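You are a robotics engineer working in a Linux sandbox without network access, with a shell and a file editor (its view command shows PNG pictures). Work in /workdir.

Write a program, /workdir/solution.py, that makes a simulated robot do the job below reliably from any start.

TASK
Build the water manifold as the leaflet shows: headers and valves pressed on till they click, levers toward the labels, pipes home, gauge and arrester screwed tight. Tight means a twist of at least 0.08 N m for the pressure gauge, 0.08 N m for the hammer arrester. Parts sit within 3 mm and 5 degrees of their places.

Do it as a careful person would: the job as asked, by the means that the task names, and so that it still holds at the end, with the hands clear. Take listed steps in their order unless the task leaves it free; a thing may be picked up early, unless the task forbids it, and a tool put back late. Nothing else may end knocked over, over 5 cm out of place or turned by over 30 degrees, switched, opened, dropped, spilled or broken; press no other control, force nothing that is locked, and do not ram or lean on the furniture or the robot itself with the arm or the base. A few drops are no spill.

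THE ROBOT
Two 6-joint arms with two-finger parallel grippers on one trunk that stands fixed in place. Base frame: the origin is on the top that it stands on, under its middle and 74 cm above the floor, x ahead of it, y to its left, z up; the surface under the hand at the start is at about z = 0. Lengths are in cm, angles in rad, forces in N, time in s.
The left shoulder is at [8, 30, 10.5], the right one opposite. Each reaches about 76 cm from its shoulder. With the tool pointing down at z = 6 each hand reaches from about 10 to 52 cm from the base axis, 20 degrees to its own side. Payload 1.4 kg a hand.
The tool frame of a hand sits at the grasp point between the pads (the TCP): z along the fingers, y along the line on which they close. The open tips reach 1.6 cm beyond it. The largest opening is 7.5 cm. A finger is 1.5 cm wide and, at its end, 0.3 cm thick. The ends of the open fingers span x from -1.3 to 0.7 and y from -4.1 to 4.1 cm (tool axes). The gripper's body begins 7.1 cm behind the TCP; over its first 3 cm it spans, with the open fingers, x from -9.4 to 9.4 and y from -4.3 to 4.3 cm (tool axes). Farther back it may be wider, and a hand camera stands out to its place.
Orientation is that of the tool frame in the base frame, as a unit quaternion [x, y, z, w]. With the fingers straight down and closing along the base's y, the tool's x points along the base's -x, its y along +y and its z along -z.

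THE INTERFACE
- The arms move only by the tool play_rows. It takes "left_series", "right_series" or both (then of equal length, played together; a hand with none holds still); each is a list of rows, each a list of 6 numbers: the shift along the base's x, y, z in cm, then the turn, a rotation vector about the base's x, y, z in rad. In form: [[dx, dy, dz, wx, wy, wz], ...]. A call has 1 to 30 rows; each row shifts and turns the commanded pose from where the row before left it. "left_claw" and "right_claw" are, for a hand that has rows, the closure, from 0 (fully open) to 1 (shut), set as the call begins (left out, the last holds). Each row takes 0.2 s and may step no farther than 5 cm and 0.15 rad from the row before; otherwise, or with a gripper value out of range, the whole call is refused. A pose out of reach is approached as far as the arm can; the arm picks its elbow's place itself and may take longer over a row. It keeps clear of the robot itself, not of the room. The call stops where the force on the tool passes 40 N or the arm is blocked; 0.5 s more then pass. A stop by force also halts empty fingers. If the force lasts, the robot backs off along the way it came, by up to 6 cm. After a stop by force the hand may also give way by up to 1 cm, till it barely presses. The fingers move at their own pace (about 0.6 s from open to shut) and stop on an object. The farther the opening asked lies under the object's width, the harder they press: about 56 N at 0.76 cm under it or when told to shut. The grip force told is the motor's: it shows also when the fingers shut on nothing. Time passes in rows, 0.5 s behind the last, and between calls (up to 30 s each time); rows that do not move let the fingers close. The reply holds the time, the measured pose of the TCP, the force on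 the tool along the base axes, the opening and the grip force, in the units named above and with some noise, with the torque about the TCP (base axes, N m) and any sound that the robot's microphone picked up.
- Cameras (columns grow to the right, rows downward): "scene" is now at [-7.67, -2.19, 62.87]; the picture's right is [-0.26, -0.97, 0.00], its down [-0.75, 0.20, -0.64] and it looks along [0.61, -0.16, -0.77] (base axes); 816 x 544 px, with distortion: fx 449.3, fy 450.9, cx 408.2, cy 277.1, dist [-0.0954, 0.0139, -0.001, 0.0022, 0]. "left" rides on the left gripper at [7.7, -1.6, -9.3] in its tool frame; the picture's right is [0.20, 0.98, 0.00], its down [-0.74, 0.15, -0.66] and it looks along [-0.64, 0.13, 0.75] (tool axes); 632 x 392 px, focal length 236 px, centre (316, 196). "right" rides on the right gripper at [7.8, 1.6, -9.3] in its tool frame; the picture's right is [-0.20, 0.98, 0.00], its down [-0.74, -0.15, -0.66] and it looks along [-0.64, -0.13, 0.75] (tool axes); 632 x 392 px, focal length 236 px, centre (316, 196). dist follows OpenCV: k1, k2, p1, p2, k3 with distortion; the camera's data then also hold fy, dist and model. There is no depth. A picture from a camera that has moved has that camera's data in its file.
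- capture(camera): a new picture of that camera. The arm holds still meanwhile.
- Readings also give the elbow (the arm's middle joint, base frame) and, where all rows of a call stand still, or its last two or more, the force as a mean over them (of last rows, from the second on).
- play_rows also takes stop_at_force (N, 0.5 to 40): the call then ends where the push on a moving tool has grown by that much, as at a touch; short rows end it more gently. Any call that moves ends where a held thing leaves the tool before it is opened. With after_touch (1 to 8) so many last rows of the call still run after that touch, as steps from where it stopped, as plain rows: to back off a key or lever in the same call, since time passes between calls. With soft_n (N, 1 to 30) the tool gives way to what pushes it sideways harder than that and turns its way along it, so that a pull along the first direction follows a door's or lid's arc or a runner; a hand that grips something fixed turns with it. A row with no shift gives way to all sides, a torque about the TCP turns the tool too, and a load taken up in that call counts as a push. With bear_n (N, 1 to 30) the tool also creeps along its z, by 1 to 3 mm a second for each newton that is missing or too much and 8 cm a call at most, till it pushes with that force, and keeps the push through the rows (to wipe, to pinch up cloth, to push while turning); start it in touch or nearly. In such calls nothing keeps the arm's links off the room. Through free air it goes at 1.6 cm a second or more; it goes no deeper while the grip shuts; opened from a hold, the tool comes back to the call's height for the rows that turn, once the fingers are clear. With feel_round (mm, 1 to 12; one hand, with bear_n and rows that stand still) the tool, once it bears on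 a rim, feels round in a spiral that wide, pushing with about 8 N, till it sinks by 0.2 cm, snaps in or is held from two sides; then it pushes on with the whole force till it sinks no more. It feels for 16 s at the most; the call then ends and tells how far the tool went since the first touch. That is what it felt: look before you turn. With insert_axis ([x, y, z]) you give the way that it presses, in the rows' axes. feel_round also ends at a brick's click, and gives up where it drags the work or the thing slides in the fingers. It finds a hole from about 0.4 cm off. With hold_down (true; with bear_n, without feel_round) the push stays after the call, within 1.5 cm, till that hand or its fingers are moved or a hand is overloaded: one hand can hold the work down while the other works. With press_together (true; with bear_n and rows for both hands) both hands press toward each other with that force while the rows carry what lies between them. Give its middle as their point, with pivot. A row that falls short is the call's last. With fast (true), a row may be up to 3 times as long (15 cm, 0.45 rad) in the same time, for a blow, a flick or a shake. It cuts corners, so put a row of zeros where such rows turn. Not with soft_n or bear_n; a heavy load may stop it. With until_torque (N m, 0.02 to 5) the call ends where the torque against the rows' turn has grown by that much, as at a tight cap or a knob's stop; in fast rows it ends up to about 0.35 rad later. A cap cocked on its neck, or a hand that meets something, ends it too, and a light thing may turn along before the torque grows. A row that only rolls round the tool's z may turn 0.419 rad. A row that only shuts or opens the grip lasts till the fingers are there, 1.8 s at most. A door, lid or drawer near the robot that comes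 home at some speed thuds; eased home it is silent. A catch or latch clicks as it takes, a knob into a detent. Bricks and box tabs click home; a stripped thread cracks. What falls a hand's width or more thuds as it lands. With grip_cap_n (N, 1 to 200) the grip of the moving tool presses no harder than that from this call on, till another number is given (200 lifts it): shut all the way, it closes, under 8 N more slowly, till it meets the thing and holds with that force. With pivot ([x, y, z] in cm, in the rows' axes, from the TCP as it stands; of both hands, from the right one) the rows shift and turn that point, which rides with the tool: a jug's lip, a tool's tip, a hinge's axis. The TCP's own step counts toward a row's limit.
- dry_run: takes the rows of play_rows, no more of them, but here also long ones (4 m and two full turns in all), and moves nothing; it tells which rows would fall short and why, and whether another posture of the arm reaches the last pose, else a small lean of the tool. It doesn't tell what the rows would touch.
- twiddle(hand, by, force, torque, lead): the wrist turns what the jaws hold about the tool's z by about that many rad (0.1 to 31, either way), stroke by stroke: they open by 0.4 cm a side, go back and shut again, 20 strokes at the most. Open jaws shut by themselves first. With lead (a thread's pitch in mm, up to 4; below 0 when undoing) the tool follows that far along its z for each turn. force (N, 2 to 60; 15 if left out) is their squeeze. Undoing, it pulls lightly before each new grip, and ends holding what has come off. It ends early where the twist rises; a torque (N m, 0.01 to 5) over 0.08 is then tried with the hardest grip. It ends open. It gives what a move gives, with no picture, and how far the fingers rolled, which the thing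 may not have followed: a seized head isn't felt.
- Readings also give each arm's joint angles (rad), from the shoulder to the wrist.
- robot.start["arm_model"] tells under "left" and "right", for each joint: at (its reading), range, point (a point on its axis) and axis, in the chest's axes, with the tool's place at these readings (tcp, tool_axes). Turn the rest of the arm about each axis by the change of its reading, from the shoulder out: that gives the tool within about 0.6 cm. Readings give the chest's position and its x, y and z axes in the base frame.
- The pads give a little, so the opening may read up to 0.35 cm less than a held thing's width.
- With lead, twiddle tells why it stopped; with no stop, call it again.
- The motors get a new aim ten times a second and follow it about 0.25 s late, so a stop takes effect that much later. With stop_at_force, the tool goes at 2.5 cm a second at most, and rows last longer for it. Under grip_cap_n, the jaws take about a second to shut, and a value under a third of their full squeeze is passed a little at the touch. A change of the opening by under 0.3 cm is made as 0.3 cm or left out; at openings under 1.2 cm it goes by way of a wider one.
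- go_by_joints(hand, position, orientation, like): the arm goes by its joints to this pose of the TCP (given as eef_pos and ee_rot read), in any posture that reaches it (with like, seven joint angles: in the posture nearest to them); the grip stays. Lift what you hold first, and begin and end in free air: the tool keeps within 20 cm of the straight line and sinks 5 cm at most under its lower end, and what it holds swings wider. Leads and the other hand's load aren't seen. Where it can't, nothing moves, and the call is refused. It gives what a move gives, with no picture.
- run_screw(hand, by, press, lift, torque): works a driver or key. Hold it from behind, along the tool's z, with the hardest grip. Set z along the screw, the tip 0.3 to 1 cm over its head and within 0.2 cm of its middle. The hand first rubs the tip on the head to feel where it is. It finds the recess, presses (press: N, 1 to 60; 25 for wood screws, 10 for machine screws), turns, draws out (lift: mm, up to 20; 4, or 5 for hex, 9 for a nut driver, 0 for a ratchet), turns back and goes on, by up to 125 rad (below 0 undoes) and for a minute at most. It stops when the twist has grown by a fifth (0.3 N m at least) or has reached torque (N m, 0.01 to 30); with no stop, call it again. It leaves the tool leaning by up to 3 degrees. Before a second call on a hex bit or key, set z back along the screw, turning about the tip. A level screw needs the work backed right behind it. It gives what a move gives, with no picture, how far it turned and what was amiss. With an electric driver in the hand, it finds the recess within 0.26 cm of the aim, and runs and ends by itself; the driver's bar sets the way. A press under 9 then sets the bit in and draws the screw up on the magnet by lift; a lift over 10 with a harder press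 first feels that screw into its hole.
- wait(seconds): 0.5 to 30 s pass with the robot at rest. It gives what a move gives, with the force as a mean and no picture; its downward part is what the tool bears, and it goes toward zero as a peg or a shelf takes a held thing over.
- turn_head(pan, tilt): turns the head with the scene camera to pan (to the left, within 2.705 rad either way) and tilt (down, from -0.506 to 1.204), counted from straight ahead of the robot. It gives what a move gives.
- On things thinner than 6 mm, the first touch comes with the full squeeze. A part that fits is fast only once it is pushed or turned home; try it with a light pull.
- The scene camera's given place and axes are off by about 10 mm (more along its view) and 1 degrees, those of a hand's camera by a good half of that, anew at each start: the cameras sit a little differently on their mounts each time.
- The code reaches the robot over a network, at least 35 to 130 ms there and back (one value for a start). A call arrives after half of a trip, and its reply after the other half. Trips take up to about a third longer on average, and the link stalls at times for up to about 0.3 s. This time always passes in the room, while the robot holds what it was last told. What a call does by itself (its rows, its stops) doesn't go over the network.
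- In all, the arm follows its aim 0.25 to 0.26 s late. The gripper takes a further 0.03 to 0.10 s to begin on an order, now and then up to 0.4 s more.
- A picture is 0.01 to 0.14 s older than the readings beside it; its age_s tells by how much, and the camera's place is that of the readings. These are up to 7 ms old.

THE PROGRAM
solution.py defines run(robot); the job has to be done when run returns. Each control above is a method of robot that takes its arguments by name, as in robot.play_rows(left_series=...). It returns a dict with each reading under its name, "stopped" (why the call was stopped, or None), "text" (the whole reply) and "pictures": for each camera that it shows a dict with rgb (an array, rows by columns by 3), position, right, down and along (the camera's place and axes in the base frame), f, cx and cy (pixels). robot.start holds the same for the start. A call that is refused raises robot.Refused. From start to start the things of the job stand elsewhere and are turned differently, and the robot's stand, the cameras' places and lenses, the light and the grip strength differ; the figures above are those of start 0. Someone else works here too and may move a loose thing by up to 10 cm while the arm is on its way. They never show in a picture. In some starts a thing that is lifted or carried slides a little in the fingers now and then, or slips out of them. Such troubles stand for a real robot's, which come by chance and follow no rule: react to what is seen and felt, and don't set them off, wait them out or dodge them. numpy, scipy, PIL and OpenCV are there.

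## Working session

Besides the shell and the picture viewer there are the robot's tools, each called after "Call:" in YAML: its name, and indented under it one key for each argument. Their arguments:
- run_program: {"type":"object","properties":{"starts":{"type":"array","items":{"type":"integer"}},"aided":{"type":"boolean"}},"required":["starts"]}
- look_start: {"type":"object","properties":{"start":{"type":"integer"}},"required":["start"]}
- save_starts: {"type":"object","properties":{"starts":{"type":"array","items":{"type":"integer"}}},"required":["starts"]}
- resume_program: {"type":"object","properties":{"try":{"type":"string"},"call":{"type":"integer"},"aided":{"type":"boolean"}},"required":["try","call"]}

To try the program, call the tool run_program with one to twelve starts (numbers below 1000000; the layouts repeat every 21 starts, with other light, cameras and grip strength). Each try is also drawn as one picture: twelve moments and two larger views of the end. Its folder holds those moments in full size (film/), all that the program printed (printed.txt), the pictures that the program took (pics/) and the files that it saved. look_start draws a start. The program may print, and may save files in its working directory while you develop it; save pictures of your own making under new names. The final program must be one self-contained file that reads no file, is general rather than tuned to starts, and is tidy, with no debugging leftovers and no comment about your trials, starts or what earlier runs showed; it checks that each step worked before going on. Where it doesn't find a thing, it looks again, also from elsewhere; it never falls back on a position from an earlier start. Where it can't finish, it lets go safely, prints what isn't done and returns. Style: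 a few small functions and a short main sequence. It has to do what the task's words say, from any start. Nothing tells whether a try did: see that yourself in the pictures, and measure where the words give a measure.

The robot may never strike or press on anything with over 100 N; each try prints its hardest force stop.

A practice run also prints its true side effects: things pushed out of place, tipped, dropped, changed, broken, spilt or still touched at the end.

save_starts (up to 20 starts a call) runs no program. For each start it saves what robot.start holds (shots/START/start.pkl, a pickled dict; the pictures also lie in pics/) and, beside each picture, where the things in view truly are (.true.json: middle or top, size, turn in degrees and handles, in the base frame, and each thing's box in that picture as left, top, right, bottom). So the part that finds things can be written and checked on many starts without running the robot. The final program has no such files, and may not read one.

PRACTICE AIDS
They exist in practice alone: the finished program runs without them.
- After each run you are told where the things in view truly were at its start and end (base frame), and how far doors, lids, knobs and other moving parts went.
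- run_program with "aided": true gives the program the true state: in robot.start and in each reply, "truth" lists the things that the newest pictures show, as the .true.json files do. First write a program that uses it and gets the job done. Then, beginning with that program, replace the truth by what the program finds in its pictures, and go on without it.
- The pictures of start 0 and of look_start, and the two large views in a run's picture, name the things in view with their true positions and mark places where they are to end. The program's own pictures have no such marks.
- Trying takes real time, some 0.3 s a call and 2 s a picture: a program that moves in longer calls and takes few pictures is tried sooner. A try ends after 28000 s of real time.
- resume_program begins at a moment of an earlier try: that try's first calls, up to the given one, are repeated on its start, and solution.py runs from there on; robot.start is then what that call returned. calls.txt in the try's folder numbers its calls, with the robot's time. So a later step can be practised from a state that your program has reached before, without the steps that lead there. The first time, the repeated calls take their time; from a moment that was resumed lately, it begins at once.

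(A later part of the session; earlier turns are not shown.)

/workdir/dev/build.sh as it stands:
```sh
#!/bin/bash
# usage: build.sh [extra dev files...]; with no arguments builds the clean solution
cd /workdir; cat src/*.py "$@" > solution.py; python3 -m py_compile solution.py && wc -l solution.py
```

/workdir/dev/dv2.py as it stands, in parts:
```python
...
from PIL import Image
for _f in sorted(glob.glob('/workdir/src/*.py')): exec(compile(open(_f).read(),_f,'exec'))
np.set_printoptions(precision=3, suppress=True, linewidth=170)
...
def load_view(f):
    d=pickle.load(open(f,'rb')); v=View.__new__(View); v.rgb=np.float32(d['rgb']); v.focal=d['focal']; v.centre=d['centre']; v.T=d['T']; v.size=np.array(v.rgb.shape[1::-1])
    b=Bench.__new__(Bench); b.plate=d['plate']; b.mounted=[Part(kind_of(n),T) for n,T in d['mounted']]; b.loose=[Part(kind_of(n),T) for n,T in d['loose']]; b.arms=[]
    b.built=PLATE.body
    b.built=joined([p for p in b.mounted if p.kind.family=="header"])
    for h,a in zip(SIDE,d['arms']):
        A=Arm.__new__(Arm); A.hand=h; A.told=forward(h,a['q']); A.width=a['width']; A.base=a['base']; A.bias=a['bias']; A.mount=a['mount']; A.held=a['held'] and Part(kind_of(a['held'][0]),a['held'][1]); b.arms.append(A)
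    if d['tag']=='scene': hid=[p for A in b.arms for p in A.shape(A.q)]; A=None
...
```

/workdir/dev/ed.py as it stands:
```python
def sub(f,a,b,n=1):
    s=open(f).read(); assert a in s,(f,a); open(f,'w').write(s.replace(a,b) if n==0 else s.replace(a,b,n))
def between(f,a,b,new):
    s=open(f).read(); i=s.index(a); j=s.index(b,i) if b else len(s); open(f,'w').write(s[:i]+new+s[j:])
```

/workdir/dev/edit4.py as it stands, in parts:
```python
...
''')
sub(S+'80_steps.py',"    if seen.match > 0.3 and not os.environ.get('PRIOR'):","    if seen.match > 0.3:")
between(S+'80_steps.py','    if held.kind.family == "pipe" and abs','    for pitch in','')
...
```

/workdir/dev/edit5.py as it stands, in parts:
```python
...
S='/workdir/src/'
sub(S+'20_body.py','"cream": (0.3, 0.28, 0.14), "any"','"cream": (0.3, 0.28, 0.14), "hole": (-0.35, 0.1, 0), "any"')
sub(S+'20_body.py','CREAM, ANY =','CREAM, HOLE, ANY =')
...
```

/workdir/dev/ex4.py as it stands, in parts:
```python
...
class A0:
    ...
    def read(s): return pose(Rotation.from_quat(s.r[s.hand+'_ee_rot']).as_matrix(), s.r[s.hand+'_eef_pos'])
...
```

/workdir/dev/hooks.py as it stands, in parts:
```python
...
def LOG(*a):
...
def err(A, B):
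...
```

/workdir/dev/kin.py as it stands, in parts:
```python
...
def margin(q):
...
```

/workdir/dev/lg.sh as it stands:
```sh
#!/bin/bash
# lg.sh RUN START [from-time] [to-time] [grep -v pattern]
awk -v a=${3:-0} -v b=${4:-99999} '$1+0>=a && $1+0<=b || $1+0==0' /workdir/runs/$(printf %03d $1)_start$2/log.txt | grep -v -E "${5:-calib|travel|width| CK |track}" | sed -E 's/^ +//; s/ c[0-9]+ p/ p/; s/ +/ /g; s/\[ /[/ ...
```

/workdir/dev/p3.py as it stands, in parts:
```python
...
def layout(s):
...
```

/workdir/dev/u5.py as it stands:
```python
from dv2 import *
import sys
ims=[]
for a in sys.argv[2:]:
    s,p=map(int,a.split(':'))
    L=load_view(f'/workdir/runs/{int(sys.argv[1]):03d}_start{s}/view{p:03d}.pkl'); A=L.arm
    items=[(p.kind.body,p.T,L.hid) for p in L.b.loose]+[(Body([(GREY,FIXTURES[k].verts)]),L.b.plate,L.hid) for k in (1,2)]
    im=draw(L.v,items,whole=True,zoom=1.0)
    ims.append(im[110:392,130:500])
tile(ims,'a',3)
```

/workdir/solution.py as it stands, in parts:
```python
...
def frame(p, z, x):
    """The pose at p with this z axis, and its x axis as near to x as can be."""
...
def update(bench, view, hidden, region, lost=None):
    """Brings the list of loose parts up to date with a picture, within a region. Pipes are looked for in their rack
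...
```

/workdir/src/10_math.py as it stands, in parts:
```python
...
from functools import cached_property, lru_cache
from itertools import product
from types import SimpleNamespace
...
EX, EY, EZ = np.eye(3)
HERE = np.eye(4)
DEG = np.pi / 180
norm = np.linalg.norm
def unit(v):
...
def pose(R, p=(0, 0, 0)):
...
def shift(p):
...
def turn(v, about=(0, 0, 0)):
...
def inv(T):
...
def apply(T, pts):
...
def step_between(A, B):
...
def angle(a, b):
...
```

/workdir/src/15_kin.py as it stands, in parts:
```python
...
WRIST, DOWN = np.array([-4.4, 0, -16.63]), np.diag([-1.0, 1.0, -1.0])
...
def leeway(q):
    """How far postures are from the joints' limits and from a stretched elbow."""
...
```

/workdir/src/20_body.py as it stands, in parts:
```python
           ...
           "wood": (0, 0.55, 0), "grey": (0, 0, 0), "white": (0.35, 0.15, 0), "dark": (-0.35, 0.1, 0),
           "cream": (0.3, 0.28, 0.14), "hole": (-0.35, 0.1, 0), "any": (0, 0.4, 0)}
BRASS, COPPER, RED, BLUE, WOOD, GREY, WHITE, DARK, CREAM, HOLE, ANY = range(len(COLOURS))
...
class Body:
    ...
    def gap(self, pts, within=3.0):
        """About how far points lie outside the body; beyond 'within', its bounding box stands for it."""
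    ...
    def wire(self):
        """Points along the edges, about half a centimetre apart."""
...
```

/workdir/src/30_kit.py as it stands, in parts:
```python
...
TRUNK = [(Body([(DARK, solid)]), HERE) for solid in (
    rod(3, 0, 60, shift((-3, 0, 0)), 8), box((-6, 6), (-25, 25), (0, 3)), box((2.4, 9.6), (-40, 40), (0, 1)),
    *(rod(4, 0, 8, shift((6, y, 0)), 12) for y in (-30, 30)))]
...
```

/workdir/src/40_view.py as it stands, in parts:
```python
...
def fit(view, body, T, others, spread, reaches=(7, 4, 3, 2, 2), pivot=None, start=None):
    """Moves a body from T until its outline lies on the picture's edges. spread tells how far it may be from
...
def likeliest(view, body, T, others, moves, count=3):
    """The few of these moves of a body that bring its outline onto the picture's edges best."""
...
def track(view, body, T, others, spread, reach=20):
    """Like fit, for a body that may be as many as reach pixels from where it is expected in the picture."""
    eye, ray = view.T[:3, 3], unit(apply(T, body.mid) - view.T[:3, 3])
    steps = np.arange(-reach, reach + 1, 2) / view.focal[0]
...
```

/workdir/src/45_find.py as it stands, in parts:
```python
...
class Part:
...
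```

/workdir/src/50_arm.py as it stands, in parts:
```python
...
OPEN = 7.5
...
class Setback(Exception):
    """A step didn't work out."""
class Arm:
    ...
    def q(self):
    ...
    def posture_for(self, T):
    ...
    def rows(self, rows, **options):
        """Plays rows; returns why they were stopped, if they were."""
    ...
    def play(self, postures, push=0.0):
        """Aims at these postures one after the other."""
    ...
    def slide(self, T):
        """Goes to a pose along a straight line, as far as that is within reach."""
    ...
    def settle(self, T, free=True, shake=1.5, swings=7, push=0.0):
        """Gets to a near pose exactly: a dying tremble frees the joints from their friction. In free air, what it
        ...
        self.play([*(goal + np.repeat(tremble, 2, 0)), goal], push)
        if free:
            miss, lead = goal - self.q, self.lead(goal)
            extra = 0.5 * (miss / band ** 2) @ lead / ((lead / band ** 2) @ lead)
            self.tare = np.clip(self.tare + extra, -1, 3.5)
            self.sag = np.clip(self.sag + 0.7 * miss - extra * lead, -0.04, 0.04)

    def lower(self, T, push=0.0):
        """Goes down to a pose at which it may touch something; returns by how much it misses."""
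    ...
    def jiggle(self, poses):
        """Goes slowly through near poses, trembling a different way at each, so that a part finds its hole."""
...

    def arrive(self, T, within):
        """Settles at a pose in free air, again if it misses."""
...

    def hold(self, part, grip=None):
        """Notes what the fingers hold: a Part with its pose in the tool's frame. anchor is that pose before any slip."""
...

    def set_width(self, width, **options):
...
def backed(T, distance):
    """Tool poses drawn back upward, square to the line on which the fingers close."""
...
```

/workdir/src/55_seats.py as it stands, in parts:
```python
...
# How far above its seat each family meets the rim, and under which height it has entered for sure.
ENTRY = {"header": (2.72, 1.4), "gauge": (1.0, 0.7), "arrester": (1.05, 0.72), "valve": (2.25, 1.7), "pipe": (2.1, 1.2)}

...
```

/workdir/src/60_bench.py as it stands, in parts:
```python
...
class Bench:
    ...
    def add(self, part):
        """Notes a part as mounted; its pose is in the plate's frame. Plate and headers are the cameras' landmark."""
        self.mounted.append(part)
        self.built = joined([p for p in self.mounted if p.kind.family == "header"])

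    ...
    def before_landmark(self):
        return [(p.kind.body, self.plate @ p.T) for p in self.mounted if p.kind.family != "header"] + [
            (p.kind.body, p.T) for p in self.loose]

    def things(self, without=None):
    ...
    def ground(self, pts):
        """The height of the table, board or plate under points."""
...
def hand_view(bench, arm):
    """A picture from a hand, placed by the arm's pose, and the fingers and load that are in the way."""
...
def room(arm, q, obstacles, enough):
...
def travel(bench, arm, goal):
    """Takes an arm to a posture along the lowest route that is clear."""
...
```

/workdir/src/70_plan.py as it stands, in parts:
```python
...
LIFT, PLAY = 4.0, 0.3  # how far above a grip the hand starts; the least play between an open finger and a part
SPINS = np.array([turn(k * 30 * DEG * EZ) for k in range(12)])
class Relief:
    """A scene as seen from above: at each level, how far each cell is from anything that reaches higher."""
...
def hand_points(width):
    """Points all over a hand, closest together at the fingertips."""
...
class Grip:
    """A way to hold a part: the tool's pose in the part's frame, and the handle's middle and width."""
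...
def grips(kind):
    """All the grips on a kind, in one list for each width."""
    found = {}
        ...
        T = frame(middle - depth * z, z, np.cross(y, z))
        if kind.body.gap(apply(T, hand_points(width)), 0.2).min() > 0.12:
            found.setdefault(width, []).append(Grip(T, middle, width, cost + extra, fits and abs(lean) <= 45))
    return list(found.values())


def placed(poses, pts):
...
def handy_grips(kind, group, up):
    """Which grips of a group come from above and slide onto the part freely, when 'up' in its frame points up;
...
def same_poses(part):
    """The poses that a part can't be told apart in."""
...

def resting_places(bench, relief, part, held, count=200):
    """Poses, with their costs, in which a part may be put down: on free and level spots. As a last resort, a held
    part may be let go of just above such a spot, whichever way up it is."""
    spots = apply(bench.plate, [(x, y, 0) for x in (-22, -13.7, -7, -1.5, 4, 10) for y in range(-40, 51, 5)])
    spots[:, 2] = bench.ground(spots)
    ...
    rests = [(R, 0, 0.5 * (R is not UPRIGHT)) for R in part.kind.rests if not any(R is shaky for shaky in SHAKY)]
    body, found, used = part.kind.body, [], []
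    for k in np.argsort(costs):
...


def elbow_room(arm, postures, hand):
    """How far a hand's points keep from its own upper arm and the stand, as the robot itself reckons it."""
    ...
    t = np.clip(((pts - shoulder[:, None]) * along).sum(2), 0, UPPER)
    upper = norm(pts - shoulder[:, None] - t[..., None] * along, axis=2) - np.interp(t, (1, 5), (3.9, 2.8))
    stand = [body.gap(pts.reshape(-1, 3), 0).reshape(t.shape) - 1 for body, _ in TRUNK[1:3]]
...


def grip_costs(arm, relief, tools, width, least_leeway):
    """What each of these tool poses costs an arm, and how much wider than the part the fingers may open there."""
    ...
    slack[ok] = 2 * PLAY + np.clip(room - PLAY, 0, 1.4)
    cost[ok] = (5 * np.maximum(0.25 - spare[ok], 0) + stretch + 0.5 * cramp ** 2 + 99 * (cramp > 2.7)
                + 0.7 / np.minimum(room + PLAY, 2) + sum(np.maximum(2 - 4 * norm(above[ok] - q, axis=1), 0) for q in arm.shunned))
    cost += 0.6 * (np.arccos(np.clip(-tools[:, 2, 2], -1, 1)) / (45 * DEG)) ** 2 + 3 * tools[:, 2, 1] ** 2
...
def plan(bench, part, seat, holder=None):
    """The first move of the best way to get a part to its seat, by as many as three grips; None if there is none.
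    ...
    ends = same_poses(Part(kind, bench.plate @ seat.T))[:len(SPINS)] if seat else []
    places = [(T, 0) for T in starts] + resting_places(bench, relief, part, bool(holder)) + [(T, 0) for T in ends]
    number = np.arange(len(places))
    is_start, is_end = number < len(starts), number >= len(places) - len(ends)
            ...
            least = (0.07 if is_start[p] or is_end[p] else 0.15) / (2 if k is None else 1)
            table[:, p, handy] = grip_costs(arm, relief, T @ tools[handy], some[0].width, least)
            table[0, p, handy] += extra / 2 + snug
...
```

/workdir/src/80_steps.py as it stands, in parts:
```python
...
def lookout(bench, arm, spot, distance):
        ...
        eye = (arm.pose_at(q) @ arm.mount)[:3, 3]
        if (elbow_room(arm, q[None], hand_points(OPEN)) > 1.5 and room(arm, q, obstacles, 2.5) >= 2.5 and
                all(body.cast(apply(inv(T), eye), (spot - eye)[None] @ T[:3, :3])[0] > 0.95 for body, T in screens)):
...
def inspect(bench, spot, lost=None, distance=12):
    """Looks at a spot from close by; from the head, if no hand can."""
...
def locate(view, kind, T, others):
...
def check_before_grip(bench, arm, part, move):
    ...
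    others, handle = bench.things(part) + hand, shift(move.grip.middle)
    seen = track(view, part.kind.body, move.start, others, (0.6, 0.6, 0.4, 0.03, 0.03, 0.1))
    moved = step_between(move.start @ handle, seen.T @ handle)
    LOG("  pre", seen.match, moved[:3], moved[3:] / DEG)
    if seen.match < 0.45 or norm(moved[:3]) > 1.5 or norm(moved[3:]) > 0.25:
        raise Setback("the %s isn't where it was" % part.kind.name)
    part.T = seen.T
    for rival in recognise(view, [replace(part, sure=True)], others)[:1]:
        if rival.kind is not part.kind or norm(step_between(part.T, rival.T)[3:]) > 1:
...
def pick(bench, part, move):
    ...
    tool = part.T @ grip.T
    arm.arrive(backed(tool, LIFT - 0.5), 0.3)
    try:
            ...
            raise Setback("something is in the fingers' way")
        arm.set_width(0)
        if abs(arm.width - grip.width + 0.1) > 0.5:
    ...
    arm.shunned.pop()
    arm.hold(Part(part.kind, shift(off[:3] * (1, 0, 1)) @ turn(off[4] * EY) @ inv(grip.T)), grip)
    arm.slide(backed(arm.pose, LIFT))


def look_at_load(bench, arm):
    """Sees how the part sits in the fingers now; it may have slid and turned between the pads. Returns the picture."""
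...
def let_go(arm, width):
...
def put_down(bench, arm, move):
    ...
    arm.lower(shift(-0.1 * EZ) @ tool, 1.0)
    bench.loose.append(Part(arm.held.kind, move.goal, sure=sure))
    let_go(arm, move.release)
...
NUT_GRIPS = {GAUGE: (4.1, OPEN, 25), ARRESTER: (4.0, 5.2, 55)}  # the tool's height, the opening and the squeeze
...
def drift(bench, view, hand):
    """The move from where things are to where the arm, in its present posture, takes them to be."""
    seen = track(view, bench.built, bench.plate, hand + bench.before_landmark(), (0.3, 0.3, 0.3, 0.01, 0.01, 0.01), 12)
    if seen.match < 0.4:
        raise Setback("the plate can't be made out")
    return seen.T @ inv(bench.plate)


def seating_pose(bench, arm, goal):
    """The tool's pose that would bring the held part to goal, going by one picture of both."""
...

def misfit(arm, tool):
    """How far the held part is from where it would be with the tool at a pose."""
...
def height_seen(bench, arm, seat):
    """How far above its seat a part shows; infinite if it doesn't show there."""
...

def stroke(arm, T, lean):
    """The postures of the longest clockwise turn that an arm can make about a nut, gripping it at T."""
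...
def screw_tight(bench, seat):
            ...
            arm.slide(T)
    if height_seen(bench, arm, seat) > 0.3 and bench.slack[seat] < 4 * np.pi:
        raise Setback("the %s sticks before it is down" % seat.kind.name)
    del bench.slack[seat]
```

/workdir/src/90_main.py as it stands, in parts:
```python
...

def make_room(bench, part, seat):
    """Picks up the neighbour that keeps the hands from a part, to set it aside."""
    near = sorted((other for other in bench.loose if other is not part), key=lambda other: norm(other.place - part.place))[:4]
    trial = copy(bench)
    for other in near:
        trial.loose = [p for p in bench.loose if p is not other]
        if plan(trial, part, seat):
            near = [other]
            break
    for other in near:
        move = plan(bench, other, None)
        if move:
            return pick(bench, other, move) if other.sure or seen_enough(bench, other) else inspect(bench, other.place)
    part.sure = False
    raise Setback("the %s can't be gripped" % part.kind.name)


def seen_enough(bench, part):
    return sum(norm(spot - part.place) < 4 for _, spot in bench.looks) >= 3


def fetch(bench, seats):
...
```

```bash
cd /workdir/dev; cat > edit6.py <<'E'
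from ed import *
S='/workdir/src/'
# landmarks
sub(S+'60_bench.py','''Plate and headers are the cameras' landmark."""''','''Plate, headers and valves are the landmark."""''')
sub(S+'60_bench.py','if p.kind.family == "header"])','if not p.kind.round])')
sub(S+'60_bench.py','if p.kind.family != "header"] + [','if p.kind.round] + [')
sub('dv2.py','if p.kind.family=="header"])','if not p.kind.round])')
# arm
sub(S+'50_arm.py','''        if free:
            miss, lead = goal - self.q, self.lead(goal)
''','''        miss, lead = goal - self.q, self.lead(goal)
        if free and abs(miss).max() < 0.05 and "out of reach" not in self.reply["text"]:
''')
between(S+'50_arm.py','    def arrive(','    def hold(','''    def arrive(self, T):
        """Settles at a pose in free air, again if it misses; most exactly along the line on which the fingers close."""
        for within in (0.22, 0.25, 0.3, 0.35, 0.45):
            self.settle(T, True, 1.2, 4)
            if norm((inv(T) @ self.pose)[:3, 3] * (0.7, 1, 0.6)) < within:
                return
        raise Setback("the %s hand doesn't get to its place" % self.hand)

''')
sub(S+'55_seats.py','{"header": (2.72, 1.4), "gauge": (1.0, 0.7), "arrester": (1.05, 0.72), "valve": (2.25, 1.7), "pipe": (2.1, 1.2)}',
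 '{"header": (2.6, 1.55), "gauge": (1.0, 0.7), "arrester": (1.05, 0.68), "valve": (2.25, 1.8), "pipe": (2.1, 1.35)}')
# planner
P=S+'70_plan.py'
sub(P,'''        if kind.body.gap(apply(T, hand_points(width)), 0.2).min() > 0.12:
            found.setdefault(width, []).append(Grip(T, middle, width, cost + extra, fits and abs(lean) <= 45))
''','''        end_on = kind.family in ("pipe", "arrester") and angle(T[:3, :3] @ EYE, EZ) < 25 * DEG
        if kind.body.gap(apply(T, hand_points(width)), 0.2).min() > 0.12:
            found.setdefault(width, []).append(Grip(T, middle, width, cost + extra + end_on, fits and abs(lean) <= 45))
''')
sub(P,'SPINS = ','EYE = np.array([7.7, 0, -9.3])  # about where a hand\'s camera sits\nSPINS = ')
between(P,'def resting_places','    spots = apply','''def resting_places(bench, relief, part, makeshifts):
    """Poses, with their costs, in which a part may be put down: on free and level spots. As a last resort it may be
    let go of just above such a spot, in one of the makeshift (turn, height) ways."""
''')
between(P,'    body, found, used = ','def elbow_room','''    rests += [(pose(R), height, 70 + 10 * height) for R, height in makeshifts]
    body, found, used = part.kind.body, [], []
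    for k in np.argsort(costs):
        if len(found) < 66 * max(len(rests), 3) and sum(norm(spots[k] - spot) < 9 for spot in used) < 2:
            before = len(found)
            for (R, height, extra), spin in product(rests, SPINS):
                foot = np.r_[apply(R, body.mid)[:2], apply(R, body.verts)[:, 2].min() - height]
                T = shift(spots[k]) @ spin @ shift(-foot) @ R
                pts = apply(T, body.wire[::7]) * (1, 1, 0) + (spots[k, 2] + 0.3) * EZ
                if relief.room(pts).min() > 1.5 and (bench.ground(pts + 0.1 * (pts - spots[k])) == spots[k, 2]).all():
                    found.append((T, costs[k] + extra))
            used += [spots[k]] * (len(found) > before)
    return found


''')
sub(P,'np.interp(t, (1, 5), (3.9, 2.8))','np.interp(t, (1, 5), (5.0, 4.0))')
sub(P,'''    places = [(T, 0) for T in starts] + resting_places(bench, relief, part, bool(holder)) + [(T, 0) for T in ends]
''','''    makeshifts = [(part.T[:3, :3], 0.2), (part.T[:3, :3], 1)] if holder or not seat else []
    makeshifts += [(DOWN @ holder.held.T[:3, :3], 2)] if holder else []
    places = [(T, 0) for T in starts] + resting_places(bench, relief, part, makeshifts) + [(T, 0) for T in ends]
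''')
sub(P,'grip_costs(arm, relief, T @ tools[handy], some','grip_costs(arm, relief, shift(-0.25 * is_end[p] * EZ) @ T @ tools[handy], some')
sub(P,'+ 0.7 / np.minimum(room + PLAY, 2)','+ 1 / np.minimum(room + PLAY, 2)')
sub(S+'80_steps.py','elbow_room(arm, q[None], hand_points(OPEN)) > 1.5','elbow_room(arm, q[None], hand_points(OPEN)) > 0.8')
# steps
T=S+'80_steps.py'
sub(T,'''    seen = track(view, part.kind.body, move.start, others, (0.6, 0.6, 0.4, 0.03, 0.03, 0.1))
    moved = step_between(move.start @ handle, seen.T @ handle)
    LOG("  pre", seen.match, moved[:3], moved[3:] / DEG)
    if seen.match < 0.45 or norm(moved[:3]) > 1.5 or norm(moved[3:]) > 0.25:
        raise Setback("the %s isn't where it was" % part.kind.name)
    part.T = seen.T
''','''    seen = locate(view, part.kind, move.start, others)
    moved = step_between(move.start @ handle, seen.T @ handle)
    LOG("  pre", seen.match, moved[:3], moved[3:] / DEG)
    if seen.match > 0.45:
        part.T = seen.T
    if seen.match < 0.45 or norm(moved[:3]) > 1.5 or norm(moved[3:]) > 0.25:
        part.sure = seen.match > 0.7
        raise Setback("the %s isn't where it was" % part.kind.name)
''')
between(T,'    arm.arrive(backed','        arm.set_width(0)','''    arm.arrive(backed(tool, LIFT - 0.5))
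    try:
        if arm.lower(tool) > 0.4:
            arm.play([arm.q])
        handle = apply(inv(arm.pose) @ part.T, grip.middle)
        if handle[2] > 1.45 or norm((arm.pose - tool)[:2, 3]) > 0.8:
            raise Setback("something is in the fingers' way")
''')
sub(T,'@ inv(grip.T)), grip)\n','@ inv(grip.T)),\n             replace(grip, fits=grip.fits and handle[2] < 1.3))\n')
sub(T,'sure=sure))','sure=sure and move.steps > 1))')
sub(T,'''    if seen.match < 0.4:
        raise Setback("the plate can't be made out")
    return seen.T @ inv(bench.plate)
''','''    return seen.T @ inv(bench.plate) if seen.match > 0.4 else HERE
''')
between(T,'def misfit(','def stroke(','''def misfit(kind, T, goal):
    """How far a part is from a goal: sideways, upward and in its turn. For a header, the worse of its clips counts."""
    ends = [(0, 2.2, 0), (0, kind.body.lo[1] + 3.4, 0)] if kind.family == "header" else [(0, 0, 0)]
    off = apply(T, ends) - apply(goal, ends)
    return SimpleNamespace(aside=norm(off[:, :2], axis=1).max(), height=off[:, 2].max(), turn=norm(step_between(T, goal)[3:]))


def held_misfit(arm, tool):
    """How far the held part is from where it would be with the tool at a pose."""
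    return misfit(arm.held.kind, arm.pose @ arm.held.T, tool @ arm.held.T)


def line_up(bench, arm, goal):
    """Brings the held part to just above its seat; returns the tool's pose for the seated part."""
    gate = shift((ENTRY[arm.held.kind.family][0] + 0.5) * EZ)
    tool = seating_pose(bench, arm, goal)
    arm.slide(gate @ tool)
    for k in range(6):
        arm.settle(gate @ tool, True, 1.2, 5)
        tool = seating_pose(bench, arm, goal)
        off = held_misfit(arm, gate @ tool)
        LOG("  lineup", off.aside, off.height, off.turn / DEG)
        if k and off.aside < 0.12 + 0.02 * k and abs(off.height) < 0.3 and off.turn < (1 + 0.2 * k) * DEG:
            break
    if off.aside > 0.4 or off.turn > 4 * DEG:
        raise Setback("the %s can't be lined up" % arm.held.kind.name)
    return tool


def insert(bench, arm, goal):
    """Lowers the held part onto its seat until it has entered. The camera is least sure of distances, so each new try
    is a little farther from it or nearer to it. Returns the tool's pose for the seated part."""
    rim, inside = ENTRY[arm.held.kind.family]
    heights = np.r_[np.linspace(rim + 0.3, rim - 0.6, 12), np.linspace(rim - 0.6, inside - 0.55, 4)]
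    step = unit((goal - arm.pose @ arm.mount)[:3, 3] * (1, 1, 0)) * (0.25 if arm.held.kind.family == "pipe" else 0.1)
    for number, k in enumerate((0, 1, -1, 2, 0, -2, 3)):
        tool = line_up(bench, arm, goal)
        arm.jiggle([shift(k * step + height * EZ) @ tool for height in heights])
        tool = seating_pose(bench, arm, goal)
        height = held_misfit(arm, tool).height
        LOG("  down", k, step, height, held_misfit(arm, tool).aside, held_misfit(arm, tool).turn / DEG)
        if height < inside:
            return shift(k * step) @ tool
        if number == 0 and height > rim:
            step = -step
        arm.slide(shift(0.8 * EZ) @ arm.pose)
    raise Setback("the %s didn't go in" % arm.held.kind.name)


def press_home(bench, arm, goal, tool):
    """Presses harder and harder until the held part has clicked, if it is one that does, and shows to be down."""
    silent = arm.held.kind.family == "pipe"
    arm.settle(tool, False, 1.0, 2, 5)
    for push in (10, 15, 20, 24, 28, 32, 35, 38, 41, 44):
        clicked = arm.clicked
        arm.settle(arm.pose, False, 1.0, 2, push)
        LOG("  press", push, held_misfit(arm, tool).height, held_misfit(arm, tool).aside, arm.reply[arm.hand + "_force"], arm.width)
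        if clicked or silent and push > 20:
            arm.play([arm.q])
            height = held_misfit(arm, seating_pose(bench, arm, goal)).height
            LOG("  unloaded", height, arm.reply[arm.hand + "_force"])
            if height < (0.5 + 0.05 * (push - 24) if silent else 0.45):
                return
    raise Setback("the %s didn't go home" % arm.held.kind.name)


def seen_on_seat(bench, arm, seat):
    """The pose in which a part shows at its seat; None if it can't be made out there."""
    view, hand = hand_view(bench, arm)
    body, home, off = seat.kind.body, bench.plate @ seat.T, drift(bench, view, hand)
    others = hand + [(other, T) for other, T in bench.things() if other is not body or norm(T - home) > 1e-6]
    fits = [fit(view, body, off @ home, others, (0.1, 0.1, 0.5, 0.02, 0.02, 0.05), start=shift(z * EZ) @ off @ home)
            for z in (0, 0.6, 1.2)]
    seen = max(fits, key=lambda f: f.match)
    LOG("  seen", [round(float(f.match), 2) for f in fits], err(off @ home, seen.T))
    return inv(off) @ seen.T if seen.match > 0.4 else None


def fit_on(bench, arm, move, seat):
    travel(bench, arm, arm.posture_for(backed(move.goal @ move.grip.T, LIFT)))
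    arm.clicked = False
    try:
        tool = insert(bench, arm, move.goal)
        if seat.kind not in NUT_GRIPS:
            press_home(bench, arm, move.goal, tool)
    except Setback:
        arm.play([arm.q])
        if not arm.clicked:
            arm.grip = replace(arm.grip, cost=arm.grip.cost + 6)
            arm.slide(backed(arm.pose, LIFT))
            raise
    let_go(arm, move.release)
    T = seen_on_seat(bench, arm, seat)
    if T is not None and misfit(seat.kind, T, bench.plate @ seat.T).height > (0.9 if seat.kind in NUT_GRIPS else 0.55):
        bench.loose.append(Part(seat.kind, T, sure=True))
        raise Setback("the %s isn't home" % seat.kind.name)
    bench.add(seat)
    if seat.kind in NUT_GRIPS:
        bench.slack[seat] = 0.0


''')
sub(T,'''    if height_seen(bench, arm, seat) > 0.3 and bench.slack[seat] < 4 * np.pi:
''','''    T = seen_on_seat(bench, arm, seat)
    if bench.slack[seat] < 4 * np.pi and (T is None or misfit(seat.kind, T, bench.plate @ seat.T).height > 0.3):
''')
M=S+'90_main.py'
between(M,'def make_room','def seen_enough','''def make_room(bench, part, seat):
    """Picks up what keeps a part from its seat, to set it aside: a neighbour, or else the awkwardly lying part itself."""
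    def distance(other):
        return other.kind.body.gap(apply(inv(other.T), [part.place, apply(bench.plate, seat.place)]), 0).min()

    def in_the_way(other):
        trial = copy(bench)
        trial.loose = [p for p in bench.loose if p is not other]
        return plan(trial, part, seat)

    near = sorted((other for other in bench.loose if other is not part and distance(other) < 12), key=distance)[:4]
    for other in chain(filter(in_the_way, near), [part], near):
        move = plan(bench, other, None)
        if move:
            return pick(bench, other, move) if other.sure or seen_enough(bench, other) else inspect(bench, other.place)
    part.sure = False
    bench.looks = bench.looks[-2:]
    raise Setback("the %s can't be gripped" % part.kind.name)


''')
sub(S+'10_math.py','import product','import chain, product')
E
python3 edit6.py; python3 - <<'E'
import re
s=open('/workdir/src/80_steps.py').read()
i=s.index('def look_at_load'); print(s[i:i+1400])
E
cat p3.py
```

```text
def look_at_load(bench, arm):
    """Sees how the part sits in the fingers now; it may have slid and turned between the pads. Returns the picture."""
    def merit(seen):
        slip = step_between(HERE, seen.T @ inv(arm.anchor))
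        return seen.match * min(seen.count / 40, 1) - min(abs(slip[4]) * 2.3, 0.25) - 0.05 * norm(slip[:3])

    view, hand = hand_view(bench, arm)
    held, near, fingers, fits = arm.held, copy(view), [(hand[0][0], HERE)], []
    near.T = arm.mount
    for pitch in (0, 35, -35, 70, -70):
        guess = turn(pitch * DEG * EY) @ arm.anchor
        starts = spun(held.kind, guess) + [T for slips in SLIPS for T in likeliest(near, held.kind.body, guess, fingers, slips, 2)]
        fits += [fit(near, held.kind.body, T, fingers, (0.15, 0.03, 0.15, 0.015, 0.02, 0.03), pivot=np.zeros(3)) for T in starts]
        seen = max(fits, key=lambda f: merit(f) + 0.03 * (f is fits[0]))
        if seen.match > 0.45:
            break
    LOG("   load", [round(float(f.match), 2) for f in fits[:7]], len(fits), seen.match, seen.count, err(held.T, seen.T))
    if seen.match > 0.3:
        held.T, arm.anchor = seen.T, arm.anchor if seen is fits[0] else seen.T
    return view, [hand[0], arm.shape(arm.q)[1]], seen.match > 0.3


def let_go(arm, width):
    arm.hold(None)
    arm.play([arm.q])
    arm.set_width(width)
    arm.slide(backed(arm.pose, LIFT))


def put_down(bench, a
exec(open('/workdir/dev/p1.py').read().split("if __name__")[0])
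from multiprocessing import Pool
def pose_from(t,k):
    yaw,tilt=t['yaw']*DEG,t['tilt']*DEG; h=lambda a:np.array([np.cos(a),np.sin(a),0])
    if k.family=='header':
        R=rot(EZ*(yaw+np.pi/2))
        if t['tilt']>45: R=R@rot(EY*-tilt)
    elif t['tilt']<20 or k.family in('gauge','pipe'): R=rot(EZ*(yaw+np.pi/2))@rot(EX*tilt)
    elif k.family=='arrester': R=frame((0,0,0),h(yaw+np.pi/2)*np.sin(tilt)+EZ*np.cos(tilt),EZ)[:3,:3]
    else:
        def Rof(a):
            z=h(a)*np.sin(tilt)+EZ*np.cos(tilt); y=unit(-EZ+z*z[2]); return np.column_stack([np.cross(y,z),y,z])@rot(EZ*-15*DEG)
        def e(a): y=-Rof(a)[:,1]; return abs((np.arctan2(y[1],y[0])-yaw+np.pi)%(2*np.pi)-np.pi)
        R=Rof(min(np.arange(0,360,2)*DEG,key=e))
    return pose(R,np.array(t['centre'])-R@k.body.mid)
def layout(s):
    b=load_ck('/workdir/runs/016_start1/'+sorted(f for f in os.listdir('/workdir/runs/016_start1') if f.startswith('ck') and len(f)==8)[0]); b.plate=P0.copy(); b.mounted=[]; b.loose=[]
    for a in b.arms: a.bias=np.zeros(6); a.base=HERE; a.width=OPEN; a.shunned=[]
    for t in truth(s)+truth(s+21):
        if t['name'] in [k.name for k in KINDS] and all(norm(p.place-t['centre'])>0.8 for p in b.loose):
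            k=kind_of(t['name']); b.loose.append(Part(k,pose_from(t,k)))
    return b
def sim(s):
    b=layout(s); out=[]; n=0; cpu=time.process_time()
    def pick_(b,part,m): got.append((part,m))
    globals()['pick']=pick_
    for p in b.loose: p.sure=True
    for step in STEPS:
        for _ in range(12):
            seats={}
            for seat in step:
                if seat not in b.mounted and any(p.kind is seat.kind for p in b.loose): seats.setdefault(seat.kind,seat)
            if not seats: break
            got=[]
            try: fetch(b,seats)
            except Setback as e: out.append(str(e)); b.loose=[p for p in b.loose if p.sure]; continue
            part,m=got[0]; n+=m.steps
            if part.kind not in seats: out.append('ASIDE %s %s %s'%(part.kind.name[:9],part.place.round(0),desc(m))); part.T=m.goal; continue
            if m.cost>3.5 or '-v' in sys.argv: out.append('%s %s %s'%(part.kind.name[:6],part.place.round(0),desc(m)))
            b.loose.remove(part); b.add(seats[part.kind])
    return '%d grips %d cpu %.0f: '%(s,n,time.process_time()-cpu)+'; '.join(out)
if __name__=='__main__':
    with Pool(2) as P:
        for r in P.imap(sim,[int(a) for a in sys.argv[1:] if a[0]!='-'] or range(21)): print(r)
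```

```bash
cd /workdir/dev; time timeout 570 python3 -u p3.py 0 1 2 3 4 5 6 7 8 9 10 11 12 13 2>&1 | cut -c1-420
```

```text
0 grips 25 cpu 63: 
1 grips 28 cpu 63: 
2 grips 28 cpu 48: 
3 grips 29 cpu 51: 
4 grips 28 cpu 52: red le [ 54. -52.   2.] right steps 3 h[-0.5 -0.1  3. ] w4.0/5.4 tilt 19->18 to [21.  7.  2.] up0 cost 5.6
5 grips 29 cpu 73: ASIDE blue leve [ 31. -34.   4.] right steps 1 h[0.  0.  5.4] w4.3/4.3 tilt 0->0 to [23. -5.  1.] up1 cost 0.5
6 grips 31 cpu 61: ASIDE white pla [ 48. -35.   5.] right steps 1 h[0.  0.  5.6] w3.6/3.6 tilt 9->9 to [ 23. -10.   1.] up1 cost 0.5
7 grips 28 cpu 85: ASIDE red plast [ 48. -47.   5.] right steps 1 h[0.  0.  5.6] w3.6/3.6 tilt 18->18 to [ 23. -10.   1.] up1 cost 0.6; the red lever valve can't be gripped; blue l [ 22. -37.   2.] right steps 2 h[-0.5 -0.2  3.9] w4.0/5.4 tilt 37->54 to [ 14. -50.   0.] up1 cost 4.4
8 grips 27 cpu 56: blue l [ 22. -46.   2.] right steps 2 h[-0.5 -0.1  3. ] w4.7/5.0 tilt 45->45 to [ 23. -25.   1.] up1 cost 5.1
9 grips 31 cpu 73: ASIDE red plast [ 48. -41.   5.] right steps 1 h[0.  0.  5.6] w3.6/3.6 tilt 9->9 to [23. -5.  1.] up1 cost 0.6; red le [ 53. -51.   2.] right steps 3 h[0.  0.  1.5] w2.9/4.3 tilt 18->18 to [21.  7.  2.] up0 cost 3.6
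10 grips 26 cpu 57: blue l [ 15. -34.   1.] right steps 3 h[-0.5 -0.2  3.9] w5.4/5.4 tilt 29->29 to [ 22. -22.   2.] up0 cost 4.6
11 grips 28 cpu 52: red le [ 54. -44.   2.] right steps 3 h[0.  0.  3.4] w7.4/7.5 tilt 12->14 to [21.  7.  2.] up0 cost 6.9
12 grips 27 cpu 55: red le [ 52. -38.   2.] right steps 3 h[0.  0.  1.5] w2.9/4.3 tilt 2->0 to [21.  7.  2.] up0 cost 4.1
13 grips 24 cpu 73: the blue lever valve can't be gripped
real	7m52.373s
user	14m11.412s
sys	0m11.979s
```

```bash
cd /workdir/dev; cat > w6.py <<'E'
exec(open('/workdir/dev/p3.py').read().split("if __name__")[0])
def why(b,part):
    kind=part.kind
    print(kind.name,part.place,'axis',part.T[:3,2].round(2),'x',part.T[:3,0].round(2))
    relief=Relief(b.things(part)[1:]+TRUNK); rows=[]
    for A in b.arms:
      for T in same_poses(part):
        for k,some in enumerate(grips(kind)):
            handy,snug=handy_grips(kind,k,tuple(T[2,:3].round(2)))
            if not len(handy): continue
            tools=T@np.array([some[i].T for i in handy]); at=A.posture_for(tools); ab=A.posture_for(backed(tools,LIFT))
            hand=hand_points(some[0].width); margin=np.clip(-0.08*hand[:,2],0,0.7)
            room=(relief.room(placed(tools,hand)-margin[:,None]*np.float32(EZ))-margin).min(1)
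            er=elbow_room(A,at,hand); ea=elbow_room(A,ab,hand); sp=np.minimum(leeway(at),leeway(ab)+.03)
            for j,i in enumerate(handy): rows.append((A.hand,some[i].middle,some[i].width,round(angle(tools[j,:3,2],-EZ)/DEG),sp[j],room[j],er[j],ea[j]))
    def show(t,sel):
        print(t,len(sel))
        for r in sel[:3]: print('   ',r[0],np.round(r[1],1),r[2],'tilt',r[3],'spare %.2f room %.2f elbow %.1f above %.1f'%r[4:])
    show('free',sorted([r for r in rows if r[4]>.07 and r[5]>.1],key=lambda r:-min(r[6:])))
    show('elbow ok',sorted([r for r in rows if r[4]>.07 and min(r[6:])>.3],key=lambda r:-r[5]))
    show('room ok',sorted([r for r in rows if r[5]>.1 and min(r[6:])>.3],key=lambda r:-r[4]))
if __name__=='__main__':
  for s,name in ((7,'red lever'),(13,'blue lever')):
    b=layout(s)
    for p in b.loose:
        if name in p.kind.name and not plan(b,p,None): why(b,p)
E
python3 w6.py
```

```text
Traceback (most recent call last):
  File "/workdir/dev/w6.py", line 1, in <module>
    exec(open('/workdir/dev/p3.py').read().split("if __name__")[0])
    ~~~~^^^^^^^^^^^^^^^^^^^^^^^^^^^^^^^^^^^^^^^^^^^^^^^^^^^^^^^^^^^
  File "<string>", line 1
    exec(open('/workdir/dev/p1.py').read().split("
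                                                 ^
SyntaxError: unterminated string literal (detected at line 1)
```

```bash
cd /workdir/dev; sed -i '1s/split("if __name__")\[0\]/rsplit("if __name__",1)[0]/' w6.py; python3 w6.py
```

```text
red lever valve [ 51.4 -55.7   1.3] axis [-0.94  0.34  0.  ] x [0.33 0.91 0.26]
free 0
elbow ok 338
    right [0.  0.  0.7] 2.32 tilt 27 spare 0.36 room 0.04 elbow 19.1 above 16.5
    right [0.  0.  0.7] 2.32 tilt 27 spare 0.35 room -0.10 elbow 19.2 above 16.6
    right [-0.5  0.1  5.9] 3.42 tilt 36 spare 0.62 room -0.10 elbow 19.6 above 17.1
room ok 170
    right [-0.5 -0.1  5.9] 3.42 tilt 10 spare -0.22 room 0.41 elbow 9.8 above 6.9
    left [0.  0.  0.7] 2.32 tilt 18 spare -0.25 room 0.62 elbow 9.5 above 10.1
    left [0.  0.  0.7] 2.32 tilt 18 spare -0.25 room 0.62 elbow 9.5 above 10.0
blue lever valve [ 14.4 -32.9   1.1] axis [-0.34  0.94  0.  ] x [0.91 0.33 0.26]
free 79
    right [-0.5 -0.2  3. ] 3.42 tilt 29 spare 0.22 room 2.10 elbow -0.0 above 1.5
    right [-0.5 -0.2  3.9] 3.42 tilt 29 spare 0.22 room 2.18 elbow -0.2 above 0.9
    right [0.  0.  0.7] 2.32 tilt 36 spare 0.20 room 1.30 elbow -0.3 above -0.3
elbow ok 124
    right [0.  0.  0.7] 2.32 tilt 36 spare 0.20 room -0.10 elbow 2.2 above 4.2
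    right [0.  0.  0.7] 2.32 tilt 36 spare 0.19 room -0.10 elbow 2.3 above 4.5
    right [0.  0.  0.7] 2.32 tilt 35 spare 0.18 room -0.10 elbow 2.7 above 5.1
room ok 0
```

```bash
cd /workdir/dev; python3 - <<'E'
from ed import *
sub('/workdir/src/70_plan.py','99 * (cramp > 2.7)','99 * (cramp > 3.8)')
sub('/workdir/src/90_main.py','distance(other) < 12','distance(other) < 18')
E
./lg.sh 23 7 0 9999 'calib|width| CK |track|load|held|lineup|press|update|travel|down|seen' | grep -B4 "fingers' way" | grep -E "PLAN|settle|way" | awk '/settle/{s=$0;next} /way/{print s; next} {print}' | cut -c1-150 | head -24; python3 p3.py 7 13 | cut -c1-600
```

```text
1445.5 p118 settle right miss [0.13 -0.26 0.79|-0.7 -1.1 0.0] F [-0.9, 0.7, 0.6] tare -1.00
1495.2 p120 settle right miss [0.27 -0.08 0.61|-0.4 -0.8 -0.1] F [1.3, -0.4, -0.3] tare 0.12
1579.1 p124 settle right miss [-0.24 -0.27 0.96|-0.6 -0.6 -0.5] F [-3.7, 1.5, -1.0] tare 0.50
1625.5 p126 settle right miss [-0.10 -0.17 0.79|-0.4 -0.4 -0.4] F [-2.2, 0.4, -0.4] tare 0.45
1669.3 p128 settle right miss [0.34 -0.48 0.80|-1.1 -1.3 -0.2] F [-2.1, 2.0, 0.6] tare 0.57
1786.1 p135 settle right miss [-0.25 -0.47 0.98|-0.4 -1.4 -0.3] F [-1.1, -0.8, 3.1] tare 0.51
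1870.2 p139 settle right miss [-0.25 -0.14 0.70|0.4 0.3 -0.8] F [-1.3, -2.8, 3.6] tare 0.84
1916.3 p141 settle right miss [-0.07 -0.26 0.61|-0.4 -0.8 -0.4] F [-0.9, -0.4, 0.9] tare 0.77
7 grips 31 cpu 85: ASIDE blue plas [ 41. -47.   5.] right steps 1 h[0.  0.  5.6] w3.6/3.6 tilt 0->0 to [ 23. -10.   1.] up1 cost 0.5; red le [ 51. -56.   1.] right steps 3 h[0.  0.  0.7] w3.4/4.3 tilt 27->27 to [24. 13.  2.] up0 cost 4.2; blue l [ 22. -37.   2.] right steps 2 h[-0.5 -0.2  3.9] w4.0/5.4 tilt 37->54 to [ 14. -50.   0.] up1 cost 4.4
13 grips 27 cpu 59: blue l [ 14. -33.   1.] right steps 3 h[-0.5 -0.2  3. ] w5.4/5.4 tilt 29->29 to [ 22. -12.   2.] up0 cost 6.8
```

```bash
cd /workdir/dev; time python3 ev5.py pipe | head -12; ./build.sh dev/hooks.py; cp -r ../src ../src_bak3
```

```text
47 episodes; nan 0 unsure 4
mean [ 0.05  0.   -0.05 -0.36  0.  ] sd [0.19 0.08 0.11 1.43 0.  ] p95 [0.35 0.17 0.28 2.55 0.  ]
11 red plast p225 [-0.27  0.1  -0.04 -0.48  0.    1.  ]
12 red plast p254 [ 0.43 -0.08  0.07  5.21  0.    1.  ]
12 white pla p330 [-0.29 -0.02 -0.01 -2.15  0.    1.  ]
12 white pla p366 [-0.75  0.37  0.34 -6.6   0.    1.  ]
16 red plast p169 [ 0.3  -0.06 -0.49  0.2   0.    1.  ]
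2 white pla p227 [-0.24 -0.27 -0.01 -0.54  0.    1.  ]
5 blue plas p237 [ 0.19  0.13 -0.17 -2.55  0.    1.  ]
6 red plast p228 [ 0.34  0.08 -0.07 -0.6   0.    1.  ]
8 blue plas p249 [ 0.34 -0.09 -0.15 -1.58  0.    1.  ]
8 blue plas p257 [ 0.59  0.23 -0.16 -0.46  0.    1.  ]
1957 solution.py
/workdir/src/40_view.py:95: RuntimeWarning: invalid value encountered in divide
  clear = (fall(shade, 5) * (contrast / norm(contrast, axis=1)[:, None])[:, None]).sum(2)
/workdir/src/40_view.py:142: RuntimeWarning: invalid value encountered in divide
  score = np.clip(((inner - outer) * contrast / norm(contrast, axis=1)[:, None]).sum(2), -0.2, 0.4).mean(1)
/workdir/src/40_view.py:95: RuntimeWarning: invalid value encountered in divide
  clear = (fall(shade, 5) * (contrast / norm(contrast, axis=1)[:, None])[:, None]).sum(2)
/workdir/src/40_view.py:142: RuntimeWarning: invalid value encountered in divide
  score = np.clip(((inner - outer) * contrast / norm(contrast, axis=1)[:, None]).sum(2), -0.2, 0.4).mean(1)

real	2m8.548s
user	3m46.745s
sys	0m17.504s
```

```bash
cd /workdir/dev; cat ../runs/023_start5/log.txt | grep " track " | awk '{print $5, $7, $9}' | python3 -c "
import sys,numpy as np,collections
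R=collections.defaultdict(list)
for l in sys.stdin:
    a=l.split(); R[int(a[0])].append((float(a[1]),int(a[2])))
for k,v in sorted(R.items()): v=np.array(v); print(k,len(v),np.percentile(v[:,0],[5,25,50,95]).round(2),np.percentile(v[:,1],[5,50,95]))
"; grep "cpu total" ../runs/023_start[56]/log.txt
```

```text
1 8 [0.35 0.81 0.94 1.  ] [38.15 64.   79.15]
2 2 [0.82 0.82 0.83 0.84] [83.2 85.  86.8]
4 2 [0.78 0.8  0.82 0.85] [151. 160. 169.]
7 18 [0.68 0.77 0.86 0.9 ] [107.85 125.5  151.9 ]
11 5 [0.75 0.79 0.79 0.84] [146.4 206.  208.6]
15 2 [0.82 0.82 0.83 0.84] [177.5 182.  186.5]
17 34 [0.8  0.84 0.86 0.93] [277.3  349.   518.25]
28 17 [0.82 0.88 0.89 0.95] [472.2 497.  540.2]
43 143 [0.8  0.85 0.88 0.93] [ 84.1 349.  701.4]
../runs/023_start5/log.txt:3338.1 c1399 p306 cpu total 606.07
../runs/023_start6/log.txt:3740.7 c1432 p291 cpu total 843.50
```

```bash
cd /workdir/dev; python3 - <<'E'
from ed import *
S='/workdir/src/'
sub(S+'20_body.py','"hole": (-0.35, 0.1, 0)','"hole": (-0.45, 0.1, 0)')
between(S+'40_view.py','    eye, ray = view.T[:3, 3], unit(apply(T, body.mid)',None,'''    first = fit(view, body, T, others, spread)
    if first.match > 0.75 and first.count > 250:
        return first
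    eye, ray = view.T[:3, 3], unit(apply(T, body.mid) - view.T[:3, 3])
    steps = np.arange(-reach, reach + 1, 2) / view.focal[0]
    swings = np.array([turn(frame(eye, ray, view.T[:3, 0])[:3, :2] @ v, eye) for v in product(steps, steps)])
    fits = [fit(view, body, T, others, spread, start=start) for start in likeliest(view, body, T, others, swings)]
    return max(first, *fits, first, key=lambda f: f.match * min(f.count, 40))


'''.replace('max(first, *fits, first, key','max([first, *fits], key'))
E
./build.sh dev/hooks.py; python3 -m pyflakes ../solution.py 2>/dev/null | head; cp ../src/* ../src_bak3/; python3 u5.py 23 5:60 >/dev/null 2>&1; python3 - <<'E'
from dv2 import *
import dv2
dv2.LOG=lambda *a:None
for s,p in ((5,5),(5,18),(6,16)):
    L=load_view(f'/workdir/runs/023_start{s}/view{p:03d}.pkl'); b=L.b; b.slack={}
    n=[(q.kind.name[:8],round(q.match,2),q.sure) for q in update(b,L.v,L.hid,anywhere) if 'pipe' in q.kind.name]
    print(L.d['tag'],n)
E
```

```text
1960 solution.py
scene [('blue pla', np.float64(0.79), np.False_), ('blue pla', np.float64(0.77), np.False_), ('red plas', np.float64(0.77), np.False_), ('red plas', np.float64(0.75), np.False_), ('blue pla', np.float64(0.73), np.False_), ('white pl', np.float64(0.53), np.False_)]
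right [('blue pla', np.float64(0.83), np.False_), ('red plas', np.float64(0.8), np.False_), ('white pl', np.float64(0.6), np.False_), ('red plas', np.float64(0.31), np.False_)]
right [('blue pla', np.float64(0.8), np.False_), ('blue pla', np.float64(0.8), np.False_), ('blue pla', np.float64(0.84), np.False_), ('white pl', np.float64(0.55), np.False_)]
```

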